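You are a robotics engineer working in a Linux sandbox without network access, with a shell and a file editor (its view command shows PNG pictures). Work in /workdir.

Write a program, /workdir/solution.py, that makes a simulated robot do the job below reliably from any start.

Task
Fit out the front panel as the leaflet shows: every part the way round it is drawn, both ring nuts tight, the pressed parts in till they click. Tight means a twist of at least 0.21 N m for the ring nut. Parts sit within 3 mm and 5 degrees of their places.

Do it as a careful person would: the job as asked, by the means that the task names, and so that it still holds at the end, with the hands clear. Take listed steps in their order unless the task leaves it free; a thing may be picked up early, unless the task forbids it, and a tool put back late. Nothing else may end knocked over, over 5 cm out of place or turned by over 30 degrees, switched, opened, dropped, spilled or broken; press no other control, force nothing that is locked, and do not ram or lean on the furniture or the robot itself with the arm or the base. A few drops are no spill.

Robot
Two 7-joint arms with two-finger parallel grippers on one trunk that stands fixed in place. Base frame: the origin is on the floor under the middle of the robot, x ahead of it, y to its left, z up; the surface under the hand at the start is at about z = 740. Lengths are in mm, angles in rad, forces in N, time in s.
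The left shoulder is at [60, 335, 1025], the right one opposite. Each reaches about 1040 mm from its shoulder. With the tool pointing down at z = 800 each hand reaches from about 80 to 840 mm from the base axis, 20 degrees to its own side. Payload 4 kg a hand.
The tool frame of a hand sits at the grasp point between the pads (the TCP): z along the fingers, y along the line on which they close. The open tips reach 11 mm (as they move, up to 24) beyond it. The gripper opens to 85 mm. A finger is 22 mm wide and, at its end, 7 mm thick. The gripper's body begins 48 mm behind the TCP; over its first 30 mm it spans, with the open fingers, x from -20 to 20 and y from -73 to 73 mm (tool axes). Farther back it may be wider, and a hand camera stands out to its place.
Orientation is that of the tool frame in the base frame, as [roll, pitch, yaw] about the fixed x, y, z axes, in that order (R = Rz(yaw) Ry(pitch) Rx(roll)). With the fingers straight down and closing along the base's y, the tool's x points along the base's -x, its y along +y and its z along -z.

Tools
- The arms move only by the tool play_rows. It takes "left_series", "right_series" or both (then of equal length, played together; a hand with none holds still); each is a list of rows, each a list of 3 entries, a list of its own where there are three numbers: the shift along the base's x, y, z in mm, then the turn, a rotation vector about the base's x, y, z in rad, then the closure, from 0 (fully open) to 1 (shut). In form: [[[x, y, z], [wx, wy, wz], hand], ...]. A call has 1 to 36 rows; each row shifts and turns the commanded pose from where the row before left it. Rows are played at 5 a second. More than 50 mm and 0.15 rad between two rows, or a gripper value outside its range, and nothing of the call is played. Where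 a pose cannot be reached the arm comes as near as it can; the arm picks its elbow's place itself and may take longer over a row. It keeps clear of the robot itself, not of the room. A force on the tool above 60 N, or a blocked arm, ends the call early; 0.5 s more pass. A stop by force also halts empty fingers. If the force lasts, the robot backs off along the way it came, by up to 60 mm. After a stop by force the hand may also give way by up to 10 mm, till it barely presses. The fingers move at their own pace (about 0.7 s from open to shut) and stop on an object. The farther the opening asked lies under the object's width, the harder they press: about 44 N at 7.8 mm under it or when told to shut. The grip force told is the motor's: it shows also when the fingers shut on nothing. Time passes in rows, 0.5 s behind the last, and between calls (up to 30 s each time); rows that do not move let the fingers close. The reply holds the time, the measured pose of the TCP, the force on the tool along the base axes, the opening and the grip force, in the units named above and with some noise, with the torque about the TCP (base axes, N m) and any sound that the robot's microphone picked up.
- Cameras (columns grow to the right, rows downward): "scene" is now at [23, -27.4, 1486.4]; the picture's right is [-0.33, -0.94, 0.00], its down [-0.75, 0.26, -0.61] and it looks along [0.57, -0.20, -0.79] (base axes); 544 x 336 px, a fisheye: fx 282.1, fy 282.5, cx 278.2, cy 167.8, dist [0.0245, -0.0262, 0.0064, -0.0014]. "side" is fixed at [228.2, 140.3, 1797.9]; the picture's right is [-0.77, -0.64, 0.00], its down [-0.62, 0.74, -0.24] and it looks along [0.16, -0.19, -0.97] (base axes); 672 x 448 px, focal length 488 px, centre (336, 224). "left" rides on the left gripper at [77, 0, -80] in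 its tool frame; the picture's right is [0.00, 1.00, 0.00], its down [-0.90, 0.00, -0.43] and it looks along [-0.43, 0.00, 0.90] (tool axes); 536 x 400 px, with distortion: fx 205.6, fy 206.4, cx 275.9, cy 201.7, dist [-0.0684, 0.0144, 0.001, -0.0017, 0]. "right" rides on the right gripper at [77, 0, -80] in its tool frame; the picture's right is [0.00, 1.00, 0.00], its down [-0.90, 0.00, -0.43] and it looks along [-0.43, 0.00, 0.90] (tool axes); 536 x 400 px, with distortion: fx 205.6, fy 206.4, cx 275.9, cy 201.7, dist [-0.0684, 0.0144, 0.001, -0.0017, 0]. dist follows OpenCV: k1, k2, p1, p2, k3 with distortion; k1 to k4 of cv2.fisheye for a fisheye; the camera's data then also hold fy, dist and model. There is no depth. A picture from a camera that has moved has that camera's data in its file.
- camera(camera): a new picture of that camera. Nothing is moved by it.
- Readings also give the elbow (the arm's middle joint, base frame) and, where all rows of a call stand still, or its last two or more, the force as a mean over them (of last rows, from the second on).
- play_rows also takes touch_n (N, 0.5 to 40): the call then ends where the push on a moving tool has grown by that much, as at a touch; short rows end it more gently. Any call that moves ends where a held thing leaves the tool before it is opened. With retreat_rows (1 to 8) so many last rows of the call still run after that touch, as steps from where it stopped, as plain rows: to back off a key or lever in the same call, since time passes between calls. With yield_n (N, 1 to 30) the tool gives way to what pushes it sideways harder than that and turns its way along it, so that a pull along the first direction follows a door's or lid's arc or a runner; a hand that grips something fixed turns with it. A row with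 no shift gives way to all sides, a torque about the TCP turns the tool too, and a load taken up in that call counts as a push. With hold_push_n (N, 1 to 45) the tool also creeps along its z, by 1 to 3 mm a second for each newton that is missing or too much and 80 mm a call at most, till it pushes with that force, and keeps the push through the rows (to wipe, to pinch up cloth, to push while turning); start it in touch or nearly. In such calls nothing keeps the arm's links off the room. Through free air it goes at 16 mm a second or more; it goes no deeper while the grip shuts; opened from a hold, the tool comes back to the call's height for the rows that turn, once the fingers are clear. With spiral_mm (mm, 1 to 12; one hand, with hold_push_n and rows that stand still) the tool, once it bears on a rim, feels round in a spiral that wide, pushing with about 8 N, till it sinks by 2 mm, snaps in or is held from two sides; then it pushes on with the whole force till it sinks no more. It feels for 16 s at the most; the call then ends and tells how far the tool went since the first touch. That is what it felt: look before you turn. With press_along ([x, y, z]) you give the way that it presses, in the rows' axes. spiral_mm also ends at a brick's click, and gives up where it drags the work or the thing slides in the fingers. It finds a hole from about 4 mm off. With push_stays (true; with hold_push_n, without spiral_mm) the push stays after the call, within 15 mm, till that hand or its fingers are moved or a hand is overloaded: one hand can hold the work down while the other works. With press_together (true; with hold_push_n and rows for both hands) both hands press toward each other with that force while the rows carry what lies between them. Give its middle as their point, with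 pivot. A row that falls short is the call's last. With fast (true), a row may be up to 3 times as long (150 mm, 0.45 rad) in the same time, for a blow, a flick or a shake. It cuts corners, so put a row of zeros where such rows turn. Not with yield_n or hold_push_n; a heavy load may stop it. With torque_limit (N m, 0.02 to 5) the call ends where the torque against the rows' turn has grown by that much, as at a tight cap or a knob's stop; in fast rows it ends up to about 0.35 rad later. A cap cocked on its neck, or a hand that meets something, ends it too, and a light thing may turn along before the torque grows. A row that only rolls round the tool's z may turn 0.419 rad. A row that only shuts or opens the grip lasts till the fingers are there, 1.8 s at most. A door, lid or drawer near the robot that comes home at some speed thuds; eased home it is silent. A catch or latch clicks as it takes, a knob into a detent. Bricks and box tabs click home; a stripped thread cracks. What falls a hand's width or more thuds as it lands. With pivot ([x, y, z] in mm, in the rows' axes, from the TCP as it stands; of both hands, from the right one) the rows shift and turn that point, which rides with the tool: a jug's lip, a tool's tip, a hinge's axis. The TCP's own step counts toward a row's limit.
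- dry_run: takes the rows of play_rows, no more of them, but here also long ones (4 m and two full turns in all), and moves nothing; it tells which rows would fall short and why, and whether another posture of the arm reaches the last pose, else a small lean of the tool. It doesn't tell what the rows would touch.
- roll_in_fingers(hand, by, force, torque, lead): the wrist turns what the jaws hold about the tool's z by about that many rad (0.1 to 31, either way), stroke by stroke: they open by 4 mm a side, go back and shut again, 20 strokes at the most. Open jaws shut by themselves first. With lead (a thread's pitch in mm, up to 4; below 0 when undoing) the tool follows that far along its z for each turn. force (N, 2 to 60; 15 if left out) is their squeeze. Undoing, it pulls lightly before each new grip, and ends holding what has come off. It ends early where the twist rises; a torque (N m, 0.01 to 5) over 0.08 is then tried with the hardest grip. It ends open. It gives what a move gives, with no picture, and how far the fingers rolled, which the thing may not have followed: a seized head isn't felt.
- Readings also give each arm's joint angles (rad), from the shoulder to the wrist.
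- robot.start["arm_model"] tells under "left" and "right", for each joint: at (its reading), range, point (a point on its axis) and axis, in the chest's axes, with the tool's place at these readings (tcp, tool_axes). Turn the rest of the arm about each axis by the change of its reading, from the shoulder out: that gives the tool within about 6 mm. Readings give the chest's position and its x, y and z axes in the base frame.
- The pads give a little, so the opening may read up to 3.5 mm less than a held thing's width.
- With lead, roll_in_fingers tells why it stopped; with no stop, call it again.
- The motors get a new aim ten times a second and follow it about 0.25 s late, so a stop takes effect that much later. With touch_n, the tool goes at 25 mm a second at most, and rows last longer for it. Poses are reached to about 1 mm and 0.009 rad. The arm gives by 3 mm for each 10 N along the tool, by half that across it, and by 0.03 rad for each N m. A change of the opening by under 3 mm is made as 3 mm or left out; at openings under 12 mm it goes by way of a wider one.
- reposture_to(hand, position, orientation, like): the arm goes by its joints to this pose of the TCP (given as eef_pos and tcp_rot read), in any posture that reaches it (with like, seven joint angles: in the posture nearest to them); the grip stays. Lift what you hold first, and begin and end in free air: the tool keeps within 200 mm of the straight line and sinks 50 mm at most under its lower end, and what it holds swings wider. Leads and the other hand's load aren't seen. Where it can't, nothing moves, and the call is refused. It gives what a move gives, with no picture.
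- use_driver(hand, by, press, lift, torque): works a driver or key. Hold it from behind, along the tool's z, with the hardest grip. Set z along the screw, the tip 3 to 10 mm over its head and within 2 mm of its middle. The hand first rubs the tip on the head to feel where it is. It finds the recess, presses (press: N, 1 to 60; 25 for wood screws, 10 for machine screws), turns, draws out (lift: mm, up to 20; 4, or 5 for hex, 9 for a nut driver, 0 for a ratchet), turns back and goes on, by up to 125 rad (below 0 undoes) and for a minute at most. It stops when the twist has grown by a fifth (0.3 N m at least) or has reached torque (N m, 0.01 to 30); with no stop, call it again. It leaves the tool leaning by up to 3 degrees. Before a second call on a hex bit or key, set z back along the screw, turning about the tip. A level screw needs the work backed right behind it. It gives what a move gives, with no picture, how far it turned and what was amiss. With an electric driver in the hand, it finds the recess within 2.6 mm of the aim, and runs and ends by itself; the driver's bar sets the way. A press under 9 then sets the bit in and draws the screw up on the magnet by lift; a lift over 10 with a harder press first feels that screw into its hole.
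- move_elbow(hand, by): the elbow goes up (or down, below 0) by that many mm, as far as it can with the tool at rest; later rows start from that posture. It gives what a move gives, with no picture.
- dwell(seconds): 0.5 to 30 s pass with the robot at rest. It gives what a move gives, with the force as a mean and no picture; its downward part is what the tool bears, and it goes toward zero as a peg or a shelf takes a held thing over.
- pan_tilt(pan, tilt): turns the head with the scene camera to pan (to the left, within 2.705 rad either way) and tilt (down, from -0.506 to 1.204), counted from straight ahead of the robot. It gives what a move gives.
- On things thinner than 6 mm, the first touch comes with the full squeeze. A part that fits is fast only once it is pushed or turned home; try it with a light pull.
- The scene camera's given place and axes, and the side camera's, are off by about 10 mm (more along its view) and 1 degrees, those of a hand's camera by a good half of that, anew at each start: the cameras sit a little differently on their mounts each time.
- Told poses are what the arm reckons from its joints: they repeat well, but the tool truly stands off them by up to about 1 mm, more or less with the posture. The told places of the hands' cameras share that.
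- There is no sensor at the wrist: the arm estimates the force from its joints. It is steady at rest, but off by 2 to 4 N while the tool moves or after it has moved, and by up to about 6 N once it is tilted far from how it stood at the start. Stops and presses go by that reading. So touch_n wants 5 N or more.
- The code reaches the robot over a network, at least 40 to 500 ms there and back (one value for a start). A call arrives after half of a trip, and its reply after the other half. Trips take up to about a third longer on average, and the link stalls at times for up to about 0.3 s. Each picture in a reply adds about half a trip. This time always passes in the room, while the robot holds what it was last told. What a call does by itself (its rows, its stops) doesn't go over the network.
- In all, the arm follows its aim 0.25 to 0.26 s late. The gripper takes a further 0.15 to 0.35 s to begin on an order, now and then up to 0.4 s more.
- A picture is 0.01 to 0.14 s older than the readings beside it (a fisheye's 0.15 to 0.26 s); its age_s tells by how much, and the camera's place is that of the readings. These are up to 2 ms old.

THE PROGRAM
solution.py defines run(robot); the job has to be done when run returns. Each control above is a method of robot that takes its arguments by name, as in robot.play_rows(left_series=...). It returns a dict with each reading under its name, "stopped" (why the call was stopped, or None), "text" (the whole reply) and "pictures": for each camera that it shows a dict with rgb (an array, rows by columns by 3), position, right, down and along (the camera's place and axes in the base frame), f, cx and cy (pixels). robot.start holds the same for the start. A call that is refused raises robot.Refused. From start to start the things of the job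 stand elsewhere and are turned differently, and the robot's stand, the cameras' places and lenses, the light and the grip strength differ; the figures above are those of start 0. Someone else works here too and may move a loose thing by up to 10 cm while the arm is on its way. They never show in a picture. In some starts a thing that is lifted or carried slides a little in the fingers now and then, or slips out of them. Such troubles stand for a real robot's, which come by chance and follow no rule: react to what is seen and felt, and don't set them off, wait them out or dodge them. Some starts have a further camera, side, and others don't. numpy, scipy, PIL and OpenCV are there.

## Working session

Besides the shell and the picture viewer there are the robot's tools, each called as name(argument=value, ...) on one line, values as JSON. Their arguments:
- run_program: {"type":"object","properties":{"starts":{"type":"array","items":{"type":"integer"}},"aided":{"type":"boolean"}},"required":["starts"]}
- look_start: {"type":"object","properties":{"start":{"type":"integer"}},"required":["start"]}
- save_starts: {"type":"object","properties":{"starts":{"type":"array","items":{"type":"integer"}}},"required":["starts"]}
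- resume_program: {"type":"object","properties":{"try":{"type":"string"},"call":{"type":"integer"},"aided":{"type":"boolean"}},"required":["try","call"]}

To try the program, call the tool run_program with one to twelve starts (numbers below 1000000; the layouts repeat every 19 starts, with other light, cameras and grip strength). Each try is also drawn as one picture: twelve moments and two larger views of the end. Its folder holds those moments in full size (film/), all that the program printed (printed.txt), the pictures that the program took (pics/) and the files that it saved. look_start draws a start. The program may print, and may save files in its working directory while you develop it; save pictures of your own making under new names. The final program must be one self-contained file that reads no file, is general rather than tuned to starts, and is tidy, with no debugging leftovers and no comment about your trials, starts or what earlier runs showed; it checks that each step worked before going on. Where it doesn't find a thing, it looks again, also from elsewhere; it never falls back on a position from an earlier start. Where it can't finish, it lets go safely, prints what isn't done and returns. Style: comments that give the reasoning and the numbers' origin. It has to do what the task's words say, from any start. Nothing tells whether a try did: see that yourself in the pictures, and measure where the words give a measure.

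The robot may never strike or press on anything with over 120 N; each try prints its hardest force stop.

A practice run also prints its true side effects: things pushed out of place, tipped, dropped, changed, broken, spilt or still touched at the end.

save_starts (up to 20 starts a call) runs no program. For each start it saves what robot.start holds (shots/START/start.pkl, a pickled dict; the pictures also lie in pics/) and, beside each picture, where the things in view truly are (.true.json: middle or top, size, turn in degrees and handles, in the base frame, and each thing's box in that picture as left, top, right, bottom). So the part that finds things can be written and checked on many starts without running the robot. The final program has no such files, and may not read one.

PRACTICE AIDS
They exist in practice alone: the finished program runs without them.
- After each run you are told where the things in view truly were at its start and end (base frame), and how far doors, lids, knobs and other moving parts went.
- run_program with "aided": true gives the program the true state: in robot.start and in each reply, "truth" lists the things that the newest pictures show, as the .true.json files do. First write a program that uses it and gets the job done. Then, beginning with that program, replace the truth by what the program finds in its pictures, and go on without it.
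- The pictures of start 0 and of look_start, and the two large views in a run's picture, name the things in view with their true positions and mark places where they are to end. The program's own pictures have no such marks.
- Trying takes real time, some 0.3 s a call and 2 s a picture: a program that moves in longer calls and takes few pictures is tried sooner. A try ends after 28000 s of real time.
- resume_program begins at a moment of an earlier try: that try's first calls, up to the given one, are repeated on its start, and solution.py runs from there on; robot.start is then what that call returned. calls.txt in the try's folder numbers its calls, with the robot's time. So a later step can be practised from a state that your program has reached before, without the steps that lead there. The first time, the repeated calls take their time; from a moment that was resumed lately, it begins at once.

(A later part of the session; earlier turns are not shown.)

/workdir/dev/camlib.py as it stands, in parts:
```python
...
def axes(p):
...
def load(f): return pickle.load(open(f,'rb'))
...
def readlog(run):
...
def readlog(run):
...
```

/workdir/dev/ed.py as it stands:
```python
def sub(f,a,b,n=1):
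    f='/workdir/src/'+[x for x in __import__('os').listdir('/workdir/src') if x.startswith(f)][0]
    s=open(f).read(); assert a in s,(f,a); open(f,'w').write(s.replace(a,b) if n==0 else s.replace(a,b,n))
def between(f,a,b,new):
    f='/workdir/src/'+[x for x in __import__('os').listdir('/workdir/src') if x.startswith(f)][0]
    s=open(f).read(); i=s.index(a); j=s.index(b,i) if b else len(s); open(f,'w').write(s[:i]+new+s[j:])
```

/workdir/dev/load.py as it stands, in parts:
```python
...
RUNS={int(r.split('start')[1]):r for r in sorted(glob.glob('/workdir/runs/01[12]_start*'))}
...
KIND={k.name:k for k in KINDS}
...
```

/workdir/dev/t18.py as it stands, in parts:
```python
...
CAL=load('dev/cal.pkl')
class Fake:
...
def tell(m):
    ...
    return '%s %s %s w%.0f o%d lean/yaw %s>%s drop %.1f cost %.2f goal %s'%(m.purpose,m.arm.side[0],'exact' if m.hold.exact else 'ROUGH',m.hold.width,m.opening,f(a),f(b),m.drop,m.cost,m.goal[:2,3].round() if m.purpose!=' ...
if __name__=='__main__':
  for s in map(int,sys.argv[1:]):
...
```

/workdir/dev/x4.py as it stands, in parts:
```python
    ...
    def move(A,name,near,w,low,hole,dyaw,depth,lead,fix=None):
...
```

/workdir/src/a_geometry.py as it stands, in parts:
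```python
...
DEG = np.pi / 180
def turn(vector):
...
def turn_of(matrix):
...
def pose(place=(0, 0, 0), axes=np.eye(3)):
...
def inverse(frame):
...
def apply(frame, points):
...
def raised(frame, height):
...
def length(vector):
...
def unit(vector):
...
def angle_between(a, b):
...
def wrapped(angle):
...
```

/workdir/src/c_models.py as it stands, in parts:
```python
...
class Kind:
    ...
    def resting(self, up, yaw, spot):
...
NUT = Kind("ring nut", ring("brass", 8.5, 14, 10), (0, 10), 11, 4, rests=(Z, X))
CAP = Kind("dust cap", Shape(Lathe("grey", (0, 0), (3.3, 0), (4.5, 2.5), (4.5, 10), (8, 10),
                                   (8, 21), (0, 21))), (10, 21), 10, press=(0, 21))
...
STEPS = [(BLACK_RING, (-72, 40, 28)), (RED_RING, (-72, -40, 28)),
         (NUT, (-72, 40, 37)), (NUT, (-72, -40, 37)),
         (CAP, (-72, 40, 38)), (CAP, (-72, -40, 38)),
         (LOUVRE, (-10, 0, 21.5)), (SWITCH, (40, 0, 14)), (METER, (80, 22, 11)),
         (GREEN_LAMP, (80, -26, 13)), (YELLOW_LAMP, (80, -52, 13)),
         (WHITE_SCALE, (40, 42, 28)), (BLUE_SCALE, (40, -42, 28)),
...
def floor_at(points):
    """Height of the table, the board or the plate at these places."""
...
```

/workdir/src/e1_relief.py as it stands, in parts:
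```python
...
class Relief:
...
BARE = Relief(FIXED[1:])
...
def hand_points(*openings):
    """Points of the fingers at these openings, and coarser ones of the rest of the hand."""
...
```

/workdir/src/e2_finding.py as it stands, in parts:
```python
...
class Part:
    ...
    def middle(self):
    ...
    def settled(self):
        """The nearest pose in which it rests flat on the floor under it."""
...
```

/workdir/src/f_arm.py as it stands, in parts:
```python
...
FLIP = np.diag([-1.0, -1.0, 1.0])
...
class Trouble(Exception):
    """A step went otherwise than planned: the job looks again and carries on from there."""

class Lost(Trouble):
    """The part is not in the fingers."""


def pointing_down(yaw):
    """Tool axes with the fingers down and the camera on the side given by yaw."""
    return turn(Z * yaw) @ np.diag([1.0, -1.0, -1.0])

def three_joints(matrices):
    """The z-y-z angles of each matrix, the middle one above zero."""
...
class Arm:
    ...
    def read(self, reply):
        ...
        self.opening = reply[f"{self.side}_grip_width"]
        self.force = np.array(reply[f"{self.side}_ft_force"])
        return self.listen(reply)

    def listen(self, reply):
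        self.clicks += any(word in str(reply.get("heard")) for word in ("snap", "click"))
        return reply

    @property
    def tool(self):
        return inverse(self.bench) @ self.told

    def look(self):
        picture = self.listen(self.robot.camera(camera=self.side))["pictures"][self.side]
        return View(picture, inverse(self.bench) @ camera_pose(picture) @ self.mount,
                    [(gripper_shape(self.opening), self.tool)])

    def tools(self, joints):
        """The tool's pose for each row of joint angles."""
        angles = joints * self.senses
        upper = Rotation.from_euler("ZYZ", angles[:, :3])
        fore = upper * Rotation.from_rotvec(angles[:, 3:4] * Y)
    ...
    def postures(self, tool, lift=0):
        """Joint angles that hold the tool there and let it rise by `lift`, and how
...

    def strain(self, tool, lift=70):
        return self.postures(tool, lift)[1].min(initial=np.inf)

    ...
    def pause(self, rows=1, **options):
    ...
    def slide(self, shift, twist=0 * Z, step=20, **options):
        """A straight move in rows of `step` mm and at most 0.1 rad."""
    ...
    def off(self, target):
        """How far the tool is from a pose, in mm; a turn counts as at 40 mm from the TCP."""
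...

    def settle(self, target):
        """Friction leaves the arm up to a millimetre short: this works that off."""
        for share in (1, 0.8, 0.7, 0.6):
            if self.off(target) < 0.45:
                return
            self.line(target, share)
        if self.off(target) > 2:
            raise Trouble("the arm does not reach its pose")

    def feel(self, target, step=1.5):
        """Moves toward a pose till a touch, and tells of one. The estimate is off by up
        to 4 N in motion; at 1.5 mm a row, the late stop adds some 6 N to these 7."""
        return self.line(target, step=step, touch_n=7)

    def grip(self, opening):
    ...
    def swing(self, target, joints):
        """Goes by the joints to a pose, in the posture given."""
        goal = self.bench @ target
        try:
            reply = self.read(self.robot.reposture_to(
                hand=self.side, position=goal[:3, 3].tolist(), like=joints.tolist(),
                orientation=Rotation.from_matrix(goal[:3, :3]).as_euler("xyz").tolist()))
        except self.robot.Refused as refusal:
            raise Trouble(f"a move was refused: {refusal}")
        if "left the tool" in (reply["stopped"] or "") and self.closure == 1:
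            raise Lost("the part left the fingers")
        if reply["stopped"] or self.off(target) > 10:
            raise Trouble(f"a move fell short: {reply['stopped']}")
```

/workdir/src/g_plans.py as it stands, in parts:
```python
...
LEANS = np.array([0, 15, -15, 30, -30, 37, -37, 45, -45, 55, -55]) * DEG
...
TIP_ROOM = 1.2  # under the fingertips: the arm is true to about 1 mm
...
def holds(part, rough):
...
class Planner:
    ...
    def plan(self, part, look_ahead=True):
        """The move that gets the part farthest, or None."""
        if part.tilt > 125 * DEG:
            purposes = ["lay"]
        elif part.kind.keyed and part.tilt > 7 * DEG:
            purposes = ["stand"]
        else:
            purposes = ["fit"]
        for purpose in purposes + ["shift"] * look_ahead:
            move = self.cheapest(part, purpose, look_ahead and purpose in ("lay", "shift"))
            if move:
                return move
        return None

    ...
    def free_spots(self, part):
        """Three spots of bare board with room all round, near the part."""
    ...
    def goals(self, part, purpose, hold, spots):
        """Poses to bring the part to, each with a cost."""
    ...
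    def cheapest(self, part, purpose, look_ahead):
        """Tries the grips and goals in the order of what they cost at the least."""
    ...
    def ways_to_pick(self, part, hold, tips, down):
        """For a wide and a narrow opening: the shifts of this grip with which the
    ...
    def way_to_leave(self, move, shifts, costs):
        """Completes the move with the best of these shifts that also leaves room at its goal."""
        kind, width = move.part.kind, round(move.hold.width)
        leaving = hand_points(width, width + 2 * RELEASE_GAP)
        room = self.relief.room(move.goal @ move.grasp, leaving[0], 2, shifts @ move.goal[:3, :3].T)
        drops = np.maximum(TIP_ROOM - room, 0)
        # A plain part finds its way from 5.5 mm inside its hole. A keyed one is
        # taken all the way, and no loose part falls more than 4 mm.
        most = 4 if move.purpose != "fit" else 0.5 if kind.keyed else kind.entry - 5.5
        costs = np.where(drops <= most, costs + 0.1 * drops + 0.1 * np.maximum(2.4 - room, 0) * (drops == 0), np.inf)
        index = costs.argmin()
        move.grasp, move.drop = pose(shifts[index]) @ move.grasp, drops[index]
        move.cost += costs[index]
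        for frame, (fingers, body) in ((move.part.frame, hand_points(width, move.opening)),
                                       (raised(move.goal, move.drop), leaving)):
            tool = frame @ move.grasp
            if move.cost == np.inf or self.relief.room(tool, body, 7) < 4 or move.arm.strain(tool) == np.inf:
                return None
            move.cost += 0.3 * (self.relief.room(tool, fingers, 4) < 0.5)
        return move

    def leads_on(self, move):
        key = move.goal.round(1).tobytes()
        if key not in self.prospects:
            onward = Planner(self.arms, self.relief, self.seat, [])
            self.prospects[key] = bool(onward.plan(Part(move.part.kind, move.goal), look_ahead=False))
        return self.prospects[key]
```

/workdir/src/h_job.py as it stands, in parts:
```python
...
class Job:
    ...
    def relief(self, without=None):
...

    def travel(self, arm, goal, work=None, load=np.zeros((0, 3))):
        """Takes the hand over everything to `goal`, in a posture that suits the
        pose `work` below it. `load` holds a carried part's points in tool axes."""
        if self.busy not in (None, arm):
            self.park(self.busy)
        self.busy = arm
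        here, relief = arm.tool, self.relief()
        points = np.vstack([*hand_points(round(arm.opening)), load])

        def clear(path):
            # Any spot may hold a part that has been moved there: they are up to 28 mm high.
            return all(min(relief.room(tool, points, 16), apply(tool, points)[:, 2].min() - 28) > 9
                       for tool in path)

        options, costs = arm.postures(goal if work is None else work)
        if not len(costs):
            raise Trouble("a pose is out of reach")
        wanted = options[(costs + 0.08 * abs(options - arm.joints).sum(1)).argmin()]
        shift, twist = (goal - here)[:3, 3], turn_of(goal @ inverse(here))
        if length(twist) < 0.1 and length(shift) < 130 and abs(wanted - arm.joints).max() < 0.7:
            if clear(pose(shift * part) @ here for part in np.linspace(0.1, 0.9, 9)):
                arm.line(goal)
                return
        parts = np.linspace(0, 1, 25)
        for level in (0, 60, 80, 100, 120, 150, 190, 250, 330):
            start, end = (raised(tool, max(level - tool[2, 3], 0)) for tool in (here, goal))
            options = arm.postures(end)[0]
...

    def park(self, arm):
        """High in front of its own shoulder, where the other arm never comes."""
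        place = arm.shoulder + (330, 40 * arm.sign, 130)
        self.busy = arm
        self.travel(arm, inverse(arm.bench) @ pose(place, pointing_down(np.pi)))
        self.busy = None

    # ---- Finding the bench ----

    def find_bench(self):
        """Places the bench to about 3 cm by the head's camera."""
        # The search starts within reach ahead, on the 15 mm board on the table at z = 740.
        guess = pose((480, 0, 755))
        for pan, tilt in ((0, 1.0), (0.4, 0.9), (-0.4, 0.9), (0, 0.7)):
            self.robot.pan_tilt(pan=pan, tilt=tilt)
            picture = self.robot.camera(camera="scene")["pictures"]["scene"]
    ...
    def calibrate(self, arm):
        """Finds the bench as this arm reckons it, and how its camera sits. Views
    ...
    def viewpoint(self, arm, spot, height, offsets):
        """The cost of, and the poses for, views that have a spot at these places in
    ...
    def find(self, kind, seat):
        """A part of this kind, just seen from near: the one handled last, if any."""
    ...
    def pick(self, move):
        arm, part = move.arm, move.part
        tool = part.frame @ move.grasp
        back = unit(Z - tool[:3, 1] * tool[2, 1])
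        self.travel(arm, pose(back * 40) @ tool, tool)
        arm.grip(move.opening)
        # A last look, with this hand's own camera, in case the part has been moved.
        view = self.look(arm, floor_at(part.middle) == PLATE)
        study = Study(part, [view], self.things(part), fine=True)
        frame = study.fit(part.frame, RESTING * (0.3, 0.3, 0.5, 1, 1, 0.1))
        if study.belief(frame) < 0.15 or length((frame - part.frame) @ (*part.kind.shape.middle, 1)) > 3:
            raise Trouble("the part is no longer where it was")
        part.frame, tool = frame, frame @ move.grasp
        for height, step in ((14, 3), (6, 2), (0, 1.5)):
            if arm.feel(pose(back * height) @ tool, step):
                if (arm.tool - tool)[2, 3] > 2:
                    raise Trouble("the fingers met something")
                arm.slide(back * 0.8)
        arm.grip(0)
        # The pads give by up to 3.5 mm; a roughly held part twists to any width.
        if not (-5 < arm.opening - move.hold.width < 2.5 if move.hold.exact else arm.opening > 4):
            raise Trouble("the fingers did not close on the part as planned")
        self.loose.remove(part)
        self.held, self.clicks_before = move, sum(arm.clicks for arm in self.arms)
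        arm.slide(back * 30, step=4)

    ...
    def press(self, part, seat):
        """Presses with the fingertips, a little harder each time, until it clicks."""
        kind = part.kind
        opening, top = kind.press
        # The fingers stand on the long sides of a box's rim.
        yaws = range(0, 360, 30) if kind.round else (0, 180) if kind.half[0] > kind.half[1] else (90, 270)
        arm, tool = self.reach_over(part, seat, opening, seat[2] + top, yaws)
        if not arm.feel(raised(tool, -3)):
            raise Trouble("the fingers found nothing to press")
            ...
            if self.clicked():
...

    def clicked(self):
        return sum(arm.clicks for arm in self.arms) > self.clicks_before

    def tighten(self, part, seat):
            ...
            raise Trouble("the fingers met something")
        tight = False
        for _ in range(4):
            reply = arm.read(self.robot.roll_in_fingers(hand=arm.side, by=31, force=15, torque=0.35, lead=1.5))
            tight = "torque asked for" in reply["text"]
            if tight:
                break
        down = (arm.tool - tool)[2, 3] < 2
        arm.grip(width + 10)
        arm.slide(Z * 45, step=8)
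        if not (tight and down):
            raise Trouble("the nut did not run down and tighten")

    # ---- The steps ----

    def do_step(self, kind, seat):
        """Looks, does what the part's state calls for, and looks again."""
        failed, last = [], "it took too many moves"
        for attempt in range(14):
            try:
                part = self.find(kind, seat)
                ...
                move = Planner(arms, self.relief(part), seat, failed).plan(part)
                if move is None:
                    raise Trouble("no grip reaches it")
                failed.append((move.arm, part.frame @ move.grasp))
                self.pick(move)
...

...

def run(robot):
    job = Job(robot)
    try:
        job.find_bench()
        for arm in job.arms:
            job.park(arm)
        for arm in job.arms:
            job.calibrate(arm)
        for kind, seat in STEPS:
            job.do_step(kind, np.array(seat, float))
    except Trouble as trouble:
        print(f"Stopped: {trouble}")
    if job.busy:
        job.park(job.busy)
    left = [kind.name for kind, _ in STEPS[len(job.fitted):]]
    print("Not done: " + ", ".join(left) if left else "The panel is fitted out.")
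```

```bash
cd /workdir; cat > /tmp/e.py <<'EOF'
exec(open('/workdir/dev/ed.py').read())
between('f_','        joints = self.senses * np.hstack([three_joints(first)','        # Elbow and forearm stay','''        arm = np.hstack([three_joints(first), fold])
        hand = three_joints(second.transpose(0, 2, 1) @ tool[:3, :3] @ FLIP)
        joints = self.senses * np.block([[arm, hand], [arm, wrapped(hand * (1, -1, 1) + (np.pi, 0, np.pi))]])
        room = np.minimum(joints - self.ranges[0], self.ranges[1] - joints) - JOINT_ROOM
        room[:, [1, 5]] = np.minimum(room[:, [1, 5]], abs(joints[:, [1, 5]]) - LEAST_BEND)
''')
between('f_','        free = (trunk > 230)','        good = free','''        free = np.tile((trunk > 230) & (wall > 110) & (elbow[:, 2] > tool[2, 3] + 180), 2)
        cost = (np.tile(0.6 * (swing - 0.2 * self.sign) ** 2, 2) + max(farthest - 680, 0) / 50
                + 4 * (np.maximum(0.3 - room, 0) ** 2).sum(1))
''')
between('f_','# Room left at each','\n\nclass Trouble','''# Room left at each joint's ends for the straight moves that follow a posture.
# The forearm rolls by 2 rad at most: beyond that, the next posture would be
# nearer with the wrist bent the other way, and the hand would swing wide.
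JOINT_ROOM = np.array([0.25, 0.15, 0.25, 0.04, 1.05, 0.1, 0.25])
# At a straight shoulder or wrist the neighbouring joints have no definite angles.
LEAST_BEND = 0.2
''')
between('h_','        options, costs = arm.postures(goal if work','    def park','''        options, costs = arm.postures(goal if work is None else work)
        if not len(costs):
            raise Trouble("a pose is out of reach")
        costs = costs + 0.08 * abs(options - arm.joints).sum(1)
        shift, twist = (goal - here)[:3, 3], turn_of(goal @ inverse(here))
        if length(twist) < 0.1 and length(shift) < 130 and abs(options[costs.argmin()] - arm.joints).max() < 0.7:
            if clear(pose(shift * part) @ here for part in np.linspace(0.1, 0.9, 9)):
                arm.line(goal)
                return
        parts, routes = np.linspace(0, 1, 25), []
        for index in np.argsort(costs)[:8]:
            for level in (0, 60, 80, 100, 120, 150, 190, 250, 330):
                start, end = (raised(tool, max(level - tool[2, 3], 0)) for tool in (here, goal))
                ends = arm.postures(end)[0]
                if not len(ends):
                    continue
                joints = np.linspace(arm.joints, ends[abs(ends - options[index]).sum(1).argmin()], 25)
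                path = arm.tools(joints)
                offset = (start - path[0])[:3, 3]
                path = [pose(offset * (1 - part)) @ tool for part, tool in zip(parts, path)]
                if clear(path):
                    way = np.linalg.norm(np.diff([tool[:3, 3] for tool in path], axis=0), axis=1).sum()
                    routes.append((costs[index] + (way + 2 * level) / 800, start, path, joints))
                    break
        if not routes:
            raise Trouble("there is no clear way for the hand")
        _, start, path, joints = min(routes, key=lambda route: route[0])
        if arm.off(start) > 2:
            arm.line(start)
        # In pieces, so that the arm keeps to the path that was checked.
        pieces = int(np.ceil(abs(joints[-1] - joints[0])[:6].max() / 0.8 + 1e-6))
        for index in np.linspace(0, 24, pieces + 1)[1:].astype(int):
            if abs(joints[index, [1, 5]]).min() >= LEAST_BEND:
                arm.swing(path[index], joints[index])
        if arm.off(goal) > 3:
            arm.line(goal)

''')
EOF
python /tmp/e.py
cat > dev/t19.py <<'EOF'
# offline planner + travel test with a teleporting arm
exec(open('dev/t18.py').read().split("if __name__")[0])
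STAT=[]
class Ghost(Arm):
    def line(s,target,share=1.0,**k):
        o,c=s.postures(target); s.told=s.bench@target
        if len(o): s.joints=o[abs(o-s.joints).sum(1).argmin()]
    def swing(s,target,joints):
        p=np.array([t[:3,3] for t in s.tools(np.linspace(s.joints,joints,9))]); 
        s.trace.append(np.linalg.norm(p-np.linspace(p[0],p[-1],9),axis=1).max()); s.top=max(s.top,target[2,3])
        s.told=s.bench@target; s.joints=joints
def go(job,arm,goal,work=None,load=np.zeros((0,3)),what=''):
    arm.trace=[0]; arm.top=0; j0=arm.joints; t0=time.time()
    for a in job.arms: a.trace=[0]; a.top=0
    try: job.travel(arm,goal,work,load)
    except Trouble as e: print('   TROUBLE',what,e,j0); arm.line(goal); return
    if max(arm.trace)>110 or (arm.top>200 and goal[2,3]<150 and j0 is not None and 0): print('   wide',what,np.round(arm.trace),round(arm.top),j0,arm.joints)
    STAT.append(time.time()-t0)
for s in map(int,sys.argv[1:]):
    st=readlog(RUNS[s])[0][2]; job=Job(Fake(st)); job.arms=arms=[Ghost(Fake(st),h) for h in('left','right')]
    for a in arms: a.bench=a.calibrated=CAL[s,a.side][0]; a.trace=[]; a.top=0
    for a in arms: job.park(a)
    job.loose=loose=[Part(KIND[n],f) for n,f in pickle.load(open(f'dev/found{s}.pkl','rb'))]; fitted=job.fitted
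    for p in loose:
        f=p.settled()
        if angle_between(f[2,:3],p.frame[2,:3])<.1: p.frame=f
        if 'scale' in p.kind.name and p.tilt>2: p.frame=p.kind.resting(Z,0,p.middle*(1,1,0))
    for kind,seat in STEPS:
        c=[p for p in loose if p.kind is kind]
        if not c: print(s,'no',kind.name); continue
        p=c[0]; loose.remove(p); rel=job.relief(); out=[]; t0=time.time(); at=p.middle.round(); tl=p.tilt/DEG
        for i in range(5):
            spot=np.r_[p.middle[:2],max(floor_at(p.middle),0)]
            (cost,tools),arm=min(((job.viewpoint(a,spot,60,[(65,35),(65,-35),(5,0)]),a) for a in arms),key=lambda c:c[0][0])
            if cost==np.inf: print('   no view',kind.name,spot)
            else:
              for t in tools: go(job,arm,t,what='view')
            m=Planner(sorted(arms,key=lambda a:a is not job.busy),rel,np.array(seat,float),[]).plan(p)
            if not m: out.append('NONE'); break
            tool=p.frame@m.grasp; go(job,m.arm,raised(tool,40),tool,what='pick'); m.arm.line(tool); m.arm.line(raised(tool,30))
            go(job,m.arm,raised(m.goal,kind.entry+11)@m.grasp,m.goal@m.grasp,apply(inverse(m.grasp),kind.shape.points),what='carry'); m.arm.line(raised(m.goal@m.grasp,35))
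            out.append(m.purpose+' '+m.arm.side[0]+' %.1f'%m.cost); p=Part(kind,m.goal)
            if m.purpose=='fit': break
        if len(out)>2 or not m or m.cost>3.5 or time.time()-t0>25: print(s,kind.name,at,round(tl),'%.1fs'%(time.time()-t0),' | '.join(out),flush=True)
        fitted.append(Part(kind,pose(seat)))
print(np.mean(STAT),np.max(STAT))
EOF
export OMP_NUM_THREADS=1; (timeout 550 python dev/t19.py 0 3 8 12 1 2 > /tmp/a.txt 2>&1 & timeout 550 python dev/t19.py 5 6 9 13 15 17 18 > /tmp/b.txt 2>&1; wait); cut -c1-220 /tmp/a.txt /tmp/b.txt | head -70
```

```text
   wide pick [  0. 119.] 100 [-0.07  0.71 -0.54  1.77  0.49  0.8  -0.19] [ 0.49  0.57  0.    2.41 -0.62 -0.51  0.16]
0 pointer knob [  55. -352.   -6.] 180 5.3s lay r 1.7 | stand r 1.8 | fit r 0.0
3 rocker switch [ 36. 130.   7.] 85 2.2s shift l 0.8 | stand l 1.5 | fit l 0.2
8 dust cap [ 24. 327.  -4.] 180 169.3s NONE
8 rocker switch [-33. 337.  -1.] 170 3.2s shift l 1.3 | lay l 2.3 | stand l 1.2 | fit l 0.1
   wide pick [  0. 180.] 120 [ 0.08  0.77 -0.51  1.63  0.46  0.87 -0.24] [ 0.48  0.7  -0.27  2.35 -0.88 -0.83  0.28]
12 dust cap [-131.  334.   -7.] 90 2.3s NONE
12 rocker switch [-168.   38.    7.] 85 2.8s shift l 0.1 | stand l 1.5 | fit l 0.0
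   wide pick [  0. 152.] 100 [ 0.05  0.67 -0.28  1.75  0.25  0.75  0.6 ] [-0.47  0.72 -0.26  2.18  1.63 -0.58 -0.37]
   wide pick [  0.  35. 134.  35.] 268 [ 0.16  1.26 -1.34  1.18 -1.94 -1.48 -1.3 ] [ 0.55  0.91 -0.22  1.2   0.2   1.06 -2.36]
12 pointer knob [ 120. -348.   -6.] 180 7.2s lay r 1.8 | stand r 1.8 | fit r 0.1
1 rocker switch [-43. 189.   7.] 85 1.5s shift l 1.0 | stand l 1.5 | fit l 0.3
   TROUBLE carry there is no clear way for the hand [-1.91  1.45 -1.19  2.42  1.12  0.36  0.79]
2 rocker switch [ 18. 220.   7.] 85 1.7s shift l 2.9 | stand l 1.5 | fit l 0.0
0.03491241278186921 0.12204384803771973
5 rocker switch [-162.  159.    7.] 85 2.2s shift r 0.5 | stand l 1.5 | fit l 0.0
5 yellow lamp [-68. 333.  -9.] 90 0.9s fit l 4.0
6 yellow lamp [ -3. 124.   6.] 90 2.2s NONE
9 no dust cap
   wide pick [  0. 160.] 100 [-0.12  0.64 -0.29  1.83  0.26  0.71 -0.84] [ 0.55  0.67  0.    2.4  -1.14 -0.75  0.09]
   wide carry [  0.  44. 131.] 190 [ 0.85  1.06  0.4   1.53  0.11  1.45 -2.64] [ 0.52  0.62 -0.62  2.18 -1.27 -0.6  -2.15]
   wide view [  0. 147.] 60 [ 0.49  0.58 -0.64  2.17 -1.35 -0.59 -2.08] [ 0.38  0.75  0.    1.54 -0.    0.85 -1.43]
13 rocker switch [-156.   61.    7.] 85 1.9s shift l 0.0 | stand r 1.9 | fit r 0.2
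   wide pick [  0.  17. 117.] 254 [-1.3   0.41 -1.75  1.47  0.4   1.74  2.74] [-0.5   0.89 -0.45  2.41  1.39 -0.62  0.2 ]
   wide carry [  0. 357.  24.  26.  21.] 227 [ 0.51  1.09 -0.81  1.97 -1.91 -1.69 -0.04] [ 0.04  0.94 -0.66  1.43 -0.12  0.92 -1.45]
18 dust cap [ -9. 208.   8.] 90 2.8s shift r 0.3 | fit l 3.6
   wide view [  0. 128.] 80 [ 0.62  0.66 -0.28  2.27 -1.6  -0.86  0.35] [ 0.63  0.52  0.35  2.11 -0.32  0.56 -0.58]
18 rocker switch [-19. 278.   7.] 85 1.6s shift l 2.6 | stand l 1.5 | fit l 0.1
   wide carry [  0. 115.  15.  15.] 190 [ 0.91  0.8  -0.25  1.99 -0.98 -0.63  0.59] [ 0.86  1.1  -0.    1.05  0.48  1.63  0.58]
0.03372583949016781 0.1754603385925293
```

```bash
cd /workdir; cat > dev/t20.py <<'EOF'
exec(open('dev/t18.py').read().split("if __name__")[0])
def case(s,name,near):
    st=readlog(RUNS[s])[0][2]; arms=[Arm(Fake(st),h) for h in('left','right')]
    for a in arms: a.bench=CAL[s,a.side][0]
    loose=[Part(KIND[n],f) for n,f in pickle.load(open(f'dev/found{s}.pkl','rb'))]
    for p in loose:
        f=p.settled()
        if angle_between(f[2,:3],p.frame[2,:3])<.1: p.frame=f
    p=min((p for p in loose if p.kind.name==name),key=lambda p:length(p.middle[:2]-near))
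    i=[k for k,_ in STEPS].index(p.kind); done=[k for k,_ in STEPS[:i]]
    rest=[q for q in loose if q is not p and q.kind not in done]; fitted=[Part(k,pose(se)) for k,se in STEPS[:i]]
    return arms,p,rest,Relief([(q.kind.shape,q.frame) for q in rest+fitted],BARE),np.array(STEPS[i][1],float)
if __name__=='__main__':
  for s,name,near in ((12,'dust cap',(-131,334)),(6,'yellow lamp',(-3,124)),(8,'dust cap',(24,327))):
    arms,p,rest,rel,seat=case(s,name,near)
    print(s,name,p.middle,p.frame[:3,2],arms[0].bench[:3,3],[(q.kind.name,q.middle.round()) for q in rest if length(q.middle-p.middle)<70])
    for room,bend in ((0.25,0),(1.05,0),(1.05,.2)):
        JOINT_ROOM[4]=room; LEAST_BEND=bend; pl=Planner(arms,rel,seat,[]); t0=time.time()
        for pur in (['lay'] if p.tilt>2 else ['fit'])+['shift']:
            m=pl.cheapest(p,pur,False); print('  ',room,bend,pur,m and tell(m),'%.1f'%(time.time()-t0))
EOF
OMP_NUM_THREADS=1 timeout 500 python dev/t20.py | cut -c1-250
```

```text
12 dust cap [-130.54  333.74   -7.  ] [ 0.14 -0.99  0.  ] [447.89  90.37 754.89] [('current meter', array([-78., 339.,   6.]))]
   0.25 0 fit None 0.5
   0.25 0 shift None 2.1
   1.05 0 fit None 0.4
   1.05 0 shift None 2.0
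   1.05 0.2 fit None 0.4
   1.05 0.2 shift None 2.0
6 yellow lamp [ -2.6  123.98   6.5 ] [ 0.58 -0.81 -0.  ] [ 447.5  -109.75  754.39] [('yellow lamp', array([  1., 125.,   6.]))]
   0.25 0 fit None 0.5
   0.25 0 shift None 1.9
   1.05 0 fit None 0.4
   1.05 0 shift None 1.8
   1.05 0.2 fit None 0.5
   1.05 0.2 shift None 2.0
8 dust cap [ 23.78 326.83  -4.5 ] [ 0. -0. -1.] [548.5  -10.15 755.09] [('rocker switch', array([-33., 337.,  -1.]))]
   0.25 0 lay None 1.8
   0.25 0 shift shift l exact w16 o21 lean/yaw (0, -83)>(0, -83) drop 0.0 cost 1.65 goal [ 60. 260.] 3.7
   1.05 0 lay None 1.8
   1.05 0 shift shift l exact w16 o21 lean/yaw (0, -83)>(0, -83) drop 0.0 cost 1.65 goal [ 60. 260.] 3.7
   1.05 0.2 lay None 1.7
   1.05 0.2 shift shift l exact w16 o21 lean/yaw (0, -83)>(0, -83) drop 0.0 cost 1.65 goal [ 60. 260.] 3.6
```

```bash
cd /workdir; cat > dev/t21.py <<'EOF'
exec(open('dev/t20.py').read().split("\nif __name__")[0])
arms,p,rest,rel,seat=case(8,'dust cap',(24,327))
for spot in ((60,260),(70,120),(-130,-130)):
  q=Part(CAP,CAP.resting(-Z,0,np.r_[spot,0.]))
  for room,bend in ((0.25,0),(1.05,0),(1.05,.2)):
    JOINT_ROOM[4]=room; LEAST_BEND=bend; pl=Planner(arms,rel,seat,[]); t0=time.time()
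    m=pl.cheapest(q,'lay',False); print(spot,room,bend,m and tell(m),'%.1f'%(time.time()-t0))
pl=Planner(arms,rel,seat,[]); print(pl.free_spots(p))
for lean in LEANS:
    h=holds(q,False)[0]; up=q.frame[2,:3]; down=unit(h.line*(h.line@up)-up); along=turn(h.line*lean)@down
    tips=pose(h.centre,np.array([np.cross(h.line,along),h.line,along]).T)
    w=pl.ways_to_pick(q,h,tips,down); out=[]
    for opening,grasp,shifts,costs in w:
      for g,_ in pl.goals(q,'lay',h,[np.array([-130,-130,0.])])[::12]:
        room=rel.room(g@grasp,hand_points(16,21)[0],2,shifts@g[:3,:3].T); out.append((opening,len(shifts),round(np.arccos(-(g@tips)[2,2])/DEG),round(float(TIP_ROOM-room.max()),1)))
    print(round(lean/DEG),out)
arms,p,rest,rel,seat=case(12,'dust cap',(-131,334)); pl=Planner(arms,rel,seat,[]); up=p.frame[2,:3]
for h in holds(p,True):
  down=unit(h.line*(h.line@up)-up)
  for lean in LEANS[:5]:
    along=turn(h.line*lean)@down; tips=pose(h.centre,np.array([np.cross(h.line,along),h.line,along]).T)
    w=pl.ways_to_pick(p,h,tips,down)
    if w: print(h.exact,h.line,round(lean/DEG),[(o,len(s)) for o,g,s,c in w],[a.strain(p.frame@tips@pose(-Z*20)) for a in arms])
EOF
OMP_NUM_THREADS=1 timeout 500 python dev/t21.py | cut -c1-250
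```

```text
(60, 260) 0.25 0 None 4.7
(60, 260) 1.05 0 None 4.9
(60, 260) 1.05 0.2 None 4.7
(70, 120) 0.25 0 None 1.4
(70, 120) 1.05 0 None 1.4
(70, 120) 1.05 0.2 None 1.4
(-130, -130) 0.25 0 None 4.6
(-130, -130) 1.05 0 None 4.9
(-130, -130) 1.05 0.2 None 5.5
[array([ 60., 260.,   0.]), array([-140.,  260.,    0.]), array([-140.,  170.,    0.])]
0 [(26, 100, 90, -4.8), (26, 100, 90, -4.8), (21, 100, 90, -4.8), (21, 100, 90, -4.8)]
15 [(26, 38, 105, 3.2), (26, 38, 75, -0.7), (21, 38, 105, 3.2), (21, 38, 75, -0.7)]
-15 [(26, 38, 75, -0.7), (26, 38, 105, 3.2), (21, 38, 75, -0.7), (21, 38, 105, 3.2)]
30 [(26, 24, 120, 11.3), (26, 24, 60, 5.7), (21, 24, 120, 11.3), (21, 24, 60, 5.7)]
-30 [(26, 24, 60, 5.7), (26, 24, 120, 11.3), (21, 24, 60, 5.7), (21, 24, 120, 11.3)]
37 [(26, 19, 127, 14.4), (26, 19, 53, 6.5), (21, 19, 127, 14.4), (21, 19, 53, 6.5)]
-37 [(26, 19, 53, 6.5), (26, 19, 127, 14.4), (21, 19, 53, 6.5), (21, 19, 127, 14.4)]
45 [(26, 18, 135, 17.4), (26, 18, 45, 5.5), (21, 18, 135, 17.4), (21, 18, 45, 5.5)]
-45 [(26, 18, 45, 5.5), (26, 18, 135, 17.4), (21, 18, 45, 5.5), (21, 18, 135, 17.4)]
55 [(26, 20, 145, 19.2), (26, 20, 35, 4.0), (21, 20, 145, 19.2), (21, 20, 35, 4.0)]
-55 [(26, 20, 35, 4.0), (26, 20, 145, 19.2), (21, 20, 35, 4.0), (21, 20, 145, 19.2)]
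True [0.26 0.97 0.  ] 0 [(21, 4)] [np.float64(0.00038914313933860673), np.float64(inf)]
True [0. 1. 0.] 0 [(26, 16), (21, 25)] [np.float64(0.270136064508293), np.float64(inf)]
True [0. 1. 0.] 15 [(26, 1), (21, 1)] [np.float64(0.1711899837033493), np.float64(inf)]
True [0. 1. 0.] -15 [(26, 8), (21, 10)] [np.float64(0.24352556451649493), np.float64(inf)]
True [-0.26  0.97  0.  ] 0 [(21, 2)] [np.float64(inf), np.float64(inf)]
True [-0.26 -0.97  0.  ] 0 [(21, 4)] [np.float64(0.00038914313933860673), np.float64(inf)]
True [-0. -1.  0.] 0 [(26, 16), (21, 25)] [np.float64(0.2701360645082927), np.float64(inf)]
True [-0. -1.  0.] 15 [(26, 8), (21, 10)] [np.float64(0.33705145277396753), np.float64(inf)]
True [-0. -1.  0.] -15 [(26, 1), (21, 1)] [np.float64(0.15028983211421099), np.float64(inf)]
True [ 0.26 -0.97  0.  ] 0 [(21, 2)] [np.float64(inf), np.float64(inf)]
False [-0.   -0.87  0.5 ] 0 [(30, 5), (25, 15)] [np.float64(0.2527489223374584), np.float64(inf)]
False [-0.   -0.87  0.5 ] 15 [(30, 2), (25, 2)] [np.float64(inf), np.float64(0.851154365093439)]
False [ 0.    0.87 -0.5 ] 0 [(30, 5), (25, 15)] [np.float64(0.2527489223374584), np.float64(inf)]
False [ 0.    0.87 -0.5 ] -15 [(30, 2), (25, 2)] [np.float64(inf), np.float64(1.4830329943649563)]
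```

```bash
cd /workdir; cat > dev/t21.py <<'EOF'
exec(open('dev/t20.py').read().split("\nif __name__")[0])
arms,p,rest,rel,seat=case(12,'dust cap',(-131,334)); pl=Planner(arms,rel,seat,[]); up=p.frame[2,:3]
print(pl.free_spots(p)); n=[0]
def wl(s,move,shifts,costs,f=Planner.way_to_leave):
    r=f(s,move,shifts,costs); n[0]+=1
    if n[0]%40==1:
      w=round(move.hold.width); a=move.part.frame@move.grasp; b=raised(move.goal,move.drop)@move.grasp
      print(tell(move),rel.room(a,hand_points(w,move.opening)[1],7).round(1),rel.room(b,hand_points(w,w+5)[1],7).round(1),move.arm.strain(a),move.arm.strain(b))
    return r
Planner.way_to_leave=wl
print(pl.cheapest(p,'shift',False),n)
EOF
OMP_NUM_THREADS=1 timeout 500 python dev/t21.py | cut -c1-250 | head -20
```

```text
[array([-140.,  270.,    0.]), array([ 50., 270.,   0.]), array([-130., -130.,    0.])]
shift l exact w16 o26 lean/yaw (0, -82)>(0, -90) drop 0.0 cost 1.16 goal [-140.  280.] -1.2 28.7 0.25531482244386466 0.38826487231644186
shift l exact w16 o26 lean/yaw (15, 98)>(15, 60) drop 0.0 cost 1.52 goal [ 55. 279.] -6.6 20.9 0.1255585447195512 0.00038914313933860673
shift l exact w16 o26 lean/yaw (15, -82)>(15, -120) drop 0.0 cost 1.39 goal [ 55. 279.] -4.8 28.9 0.2471464143267807 0.00038914313933860673
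shift l exact w16 o26 lean/yaw (15, -82)>(15, 60) drop 0.0 cost 1.74 goal [ 45. 261.] -6.6 19.4 0.14823567714035338 0.00038914313933860673
shift l exact w16 o26 lean/yaw (15, -82)>(15, 90) drop 0.0 cost 1.61 goal [ 50. 260.] -4.8 26.7 0.2471464143267807 0.00038914313933860673
shift l exact w16 o26 lean/yaw (15, -82)>(15, 150) drop 0.0 cost 2.01 goal [ 59. 265.] -6.6 35.4 0.14823567714035338 0.1032615078972584
shift l exact w16 o26 lean/yaw (15, -82)>(15, -90) drop 0.0 cost 2.10 goal [-130. -120.] -6.6 35.4 0.14823567714035338 0.08642086829168298
shift l exact w16 o26 lean/yaw (15, -82)>(15, 30) drop 0.0 cost 2.14 goal [ 41. 265.] -6.6 35.4 0.14823567714035338 0.013332376653082238
shift l exact w16 o21 lean/yaw (15, 98)>(15, -120) drop 0.0 cost 2.70 goal [-135. -139.] -12.4 29.8 0.00038914313933860673 0.013332376653082238
shift l ROUGH w20 o30 lean/yaw (0, 68)>(0, 90) drop 0.0 cost 3.57 goal [-145.  279.] -2.2 27.6 0.21544437419956464 0.3708800385783734
shift l exact w16 o26 lean/yaw (0, -82)>(0, 180) drop 0.0 cost 4.25 goal [-130.  270.] -1.2 40.7 0.25531482244386466 0.36064982662199013
shift l exact w16 o26 lean/yaw (0, 98)>(0, 180) drop 0.0 cost 4.17 goal [ 40. 270.] -1.2 40.7 0.2553148224438649 0.06285324904556289
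shift l exact w16 o26 lean/yaw (15, 98)>(15, 60) drop 0.0 cost 4.77 goal [-125. -121.] -6.6 33.3 0.1255585447195512 0.0047019325205568535
shift l exact w16 o21 lean/yaw (15, 98)>(15, 180) drop 0.0 cost 5.28 goal [ 40. 270.] -12.4 29.8 0.00038914313933860673 0.037703656397315
shift l ROUGH w20 o30 lean/yaw (0, 68)>(0, -30) drop 0.0 cost 4.58 goal [ 60. 270.] -2.2 39.6 0.21544437419956464 0.00038914313933860673
shift r ROUGH w20 o30 lean/yaw (15, -112)>(15, -120) drop 0.0 cost 6.01 goal [-130. -120.] -3.1 36.0 inf 0.10371705956329186
shift l ROUGH w20 o30 lean/yaw (0, 68)>(0, -60) drop 0.0 cost 6.88 goal [-121. -135.] -2.2 39.6 0.21544437419956464 0.00038914313933860673
None [664]
```

```bash
cd /workdir; cat > /tmp/e.py <<'EOF'
exec(open('/workdir/dev/ed.py').read())
sub('f_','''class Lost(Trouble):
    """The part is not in the fingers."""
''','''class Lost(Trouble):
    """The part is not in the fingers."""


class NoWay(Trouble):
    """The arm cannot get straight from its posture to the next."""
''')
sub('f_','raise Trouble(f"a move was refused','raise NoWay(f"a move was refused')
between('h_','    def travel(','    # ---- Finding the bench','''    def travel(self, arm, goal, work=None, load=np.zeros((0, 3))):
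        """Takes the hand over everything to `goal`, in a posture that suits the
        pose `work` below it. `load` holds a carried part's points in tool axes."""
        if self.busy not in (None, arm):
            self.park(self.busy)
        self.busy = arm
        points = np.vstack([*hand_points(round(arm.opening)), load])
        try:
            arm.cross(goal, goal if work is None else work, points, self.relief())
        except NoWay:
            arm.cross(arm.home, arm.home, points, self.relief())
            arm.cross(goal, goal if work is None else work, points, self.relief())

    def park(self, arm):
        self.busy = arm
        self.travel(arm, arm.home)
        self.busy = None

''')
sub('f_','''    def look(self):''','''    @property
    def home(self):
        """High in front of its own shoulder, where the other arm never comes."""
        return inverse(self.bench) @ pose(self.shoulder + (330, 40 * self.sign, 130), pointing_down(np.pi))

    def look(self):''')
s=open('/workdir/src/f_arm.py').read()
s+='''
    def aloft(self, tool, level):
        """The pose lifted to a level, or as near to that as the arm reaches, and its postures."""
        for height in np.linspace(max(level - tool[2, 3], 0), 0, 4):
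            joints = self.postures(raised(tool, height))[0]
            if len(joints):
                break
        return raised(tool, height), joints

    def cross(self, goal, work, points, relief):
        """Up, over by the joints and down to `goal`, keeping `points` of the tool clear."""
        def clear(path):
            # Any spot may hold a part that has been moved there: they are up to 28 mm high.
            return all(min(relief.room(tool, points, 16), apply(tool, points)[:, 2].min() - 28) > 9
                       for tool in path)

        here, (options, costs) = self.tool, self.postures(work)
        if not len(costs):
            raise Trouble("a pose is out of reach")
        costs = costs + 0.08 * abs(options - self.joints).sum(1)
        shift, twist = (goal - here)[:3, 3], turn_of(goal @ inverse(here))
        if length(twist) < 0.1 and length(shift) < 130 and abs(options[costs.argmin()] - self.joints).max() < 0.7:
            if clear(pose(shift * part) @ here for part in np.linspace(0.1, 0.9, 9)):
                self.line(goal)
                return
        routes = []
        for index in np.argsort(costs)[:8]:
            for level in (0, 60, 80, 100, 120, 150, 190, 250, 330):
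                start, ends = self.aloft(here, level)[0], self.aloft(goal, level)[1]
                if not len(ends):
                    continue
                joints = np.linspace(self.joints, ends[abs(ends - options[index]).sum(1).argmin()], 25)
                path = self.tools(joints)
                offset = (start - path[0])[:3, 3]
                path = [pose(offset * part) @ tool for part, tool in zip(np.linspace(1, 0, 25), path)]
                if clear(path):
                    way = np.linalg.norm(np.diff([tool[:3, 3] for tool in path], axis=0), axis=1).sum()
                    routes.append((costs[index] + (way + 2 * level) / 800, start, path, joints))
                    break
        if not routes:
            raise NoWay("there is no clear way for the hand")
        _, start, path, joints = min(routes, key=lambda route: route[0])
        if self.off(start) > 2:
            self.line(start)
        # In pieces, so that the arm keeps to the path that was checked.
        pieces = int(np.ceil(abs(joints[-1] - joints[0])[:6].max() / 0.8 + 1e-6))
        for index in np.linspace(0, 24, pieces + 1)[1:].astype(int):
            if abs(joints[index, [1, 5]]).min() >= LEAST_BEND:
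                self.swing(path[index], joints[index])
        if self.off(goal) > 3:
            self.line(goal)
'''
open('/workdir/src/f_arm.py','w').write(s)
between('f_','    def settle(','    def feel(','')
# planner
between('g_','        for purpose in purposes + ["shift"]','    def strain(','''        move = self.cheapest(part, purposes[0], look_ahead and purposes[0] == "lay")
        # Where the grips are all awkward, or have failed, it is first taken to a better spot.
        if look_ahead and (not move or move.cost > 4.5):
            move = self.cheapest(part, "shift", True) or move
        return move

''')
between('g_','        if part.tilt > 125 * DEG:','        move = self.cheapest(part, purposes','''        purpose = "lay" if part.tilt > 125 * DEG else "stand" if part.kind.keyed and part.tilt > 7 * DEG else "fit"
''')
sub('g_','self.cheapest(part, purposes[0], look_ahead and purposes[0] == "lay")','self.cheapest(part, purpose, look_ahead and purpose == "lay")')
sub('g_','no loose part falls more than 4 mm.\n        most = 4 if','no loose part falls more than 6 mm.\n        most = 6 if')
sub('g_','''self.relief.room(tool, body, 7) < 4 or move.arm.strain(tool) == np.inf:
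                return None
            move.cost += 0.3 * (self.relief.room(tool, fingers, 4) < 0.5)''','''self.relief.room(tool, body, 3) < 2 or move.arm.strain(tool) == np.inf:
                return None
            move.cost += 0.3 * (self.relief.room(tool, fingers, 4) < 0.5) + (self.relief.room(tool, body, 7) < 4)''')
sub('g_','''            self.prospects[key] = bool(onward.plan(Part(move.part.kind, move.goal), look_ahead=False))''','''            after = onward.plan(Part(move.part.kind, move.goal), look_ahead=False)
            self.prospects[key] = after and after.cost < 4''')
# job
sub('h_','''            if arm.feel(pose(back * height) @ tool, step):
                if (arm.tool - tool)[2, 3] > 2:
                    raise Trouble("the fingers met something")
                arm.slide(back * 0.8)
''','''            if arm.feel(pose(back * height) @ tool, step):
                arm.slide(back * 0.8)
                break
        if (arm.tool - tool)[2, 3] > 2.8:
            raise Trouble("the fingers met something")
''')
between('h_','        if not arm.feel(raised(tool, -3)):','    def clicked','''        # The arm gives 3 mm for 10 N and stops 2 mm late, so the aim lies well under the top.
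        if not arm.feel(raised(tool, -8)):
            raise Trouble("the fingers found nothing to press")
        for force in range(10, 50, 5):
            arm.pause(5, hold_push_n=force)
            if self.clicked():
                break
        else:
            # The push's estimate may be 4 N too high.
            arm.slide(-Z * 2.5, step=0.5)
        # Under load the fingertips bend inward and may pinch the part, so they
        # ease off and open before they lift.
        if opening:
            arm.pause(5, hold_push_n=1)
            arm.slide(Z * 1.5)
            arm.grip(opening + 8)
        arm.slide(Z * 55, step=8)
        if not self.clicked():
            raise Trouble("it did not click")

''')
between('h_','        tight = False\n','    # ---- The steps','''        tight = False
        for _ in range(4):
            reply = arm.read(self.robot.roll_in_fingers(hand=arm.side, by=31, force=15, torque=0.35, lead=1.5))
            tight = "torque asked for" in reply["text"]
            if tight:
                break
        arm.grip(width + 10)
        arm.slide(Z * 45, step=8)
        # A nut that is cocked on its thread would get tight while it still stands high.
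        if not tight or self.find(NUT, seat).frame[2, 3] > seat[2] + 1.5:
            raise Trouble("the nut did not run down and tighten")

''')
sub('h_','''        failed, last = [], "it took too many moves"
''','''        failed, last = [], "it took too many moves"
        self.clicks_before = sum(arm.clicks for arm in self.arms)
''')
sub('h_','''                if move is None:
                    raise Trouble("no grip reaches it")
                failed.append((move.arm, part.frame @ move.grasp))''','''                # With no room for the fingers, a neighbour is moved out of the way.
                for other in sorted(self.loose, key=lambda other: length(other.middle - part.middle))[1:4]:
                    if move is None and length(other.middle - part.middle) < 120:
                        move = Planner(arms, self.relief(), seat, failed).make_room(other, self.relief(other))
                if move is None:
                    raise Trouble("no grip reaches it")
                failed.append((move.arm, move.part.frame @ move.grasp))''')
between('h_','def run(robot):',None,'''def run(robot):
    job = Job(robot)
    try:
        job.find_bench()
        for arm in job.arms:
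            job.park(arm)
        for arm in job.arms:
            job.calibrate(arm)
        for kind, seat in STEPS:
            job.do_step(kind, np.array(seat, float))
    except Trouble as trouble:
        print(f"Stopped: {trouble}")
    try:
        if job.busy:
            job.park(job.busy)
    except Trouble as trouble:
        print(f"The hand is clear of the work, but not parked: {trouble}")
    left = [kind.name for kind, _ in STEPS[len(job.fitted):]]
    print("Not done: " + ", ".join(left) if left else "The panel is fitted out.")
''')
EOF
python /tmp/e.py; grep -n "def plan" -A12 src/g_plans.py
```

```text
66:    def plan(self, part, look_ahead=True):
67-        """The move that gets the part farthest, or None."""
68-        purpose = "lay" if part.tilt > 125 * DEG else "stand" if part.kind.keyed and part.tilt > 7 * DEG else "fit"
69-        move = self.cheapest(part, purpose, look_ahead and purpose == "lay")
70-        # Where the grips are all awkward, or have failed, it is first taken to a better spot.
71-        if look_ahead and (not move or move.cost > 4.5):
72-            move = self.cheapest(part, "shift", True) or move
73-        return move
74-
75-    def strain(self, arm, tool):
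76-        key = arm, tuple(np.round(tool[:3] * (8, 8, 8, 0.1)).ravel())
77-        if key not in self.strains:
78-            self.strains[key] = arm.strain(tool)
```

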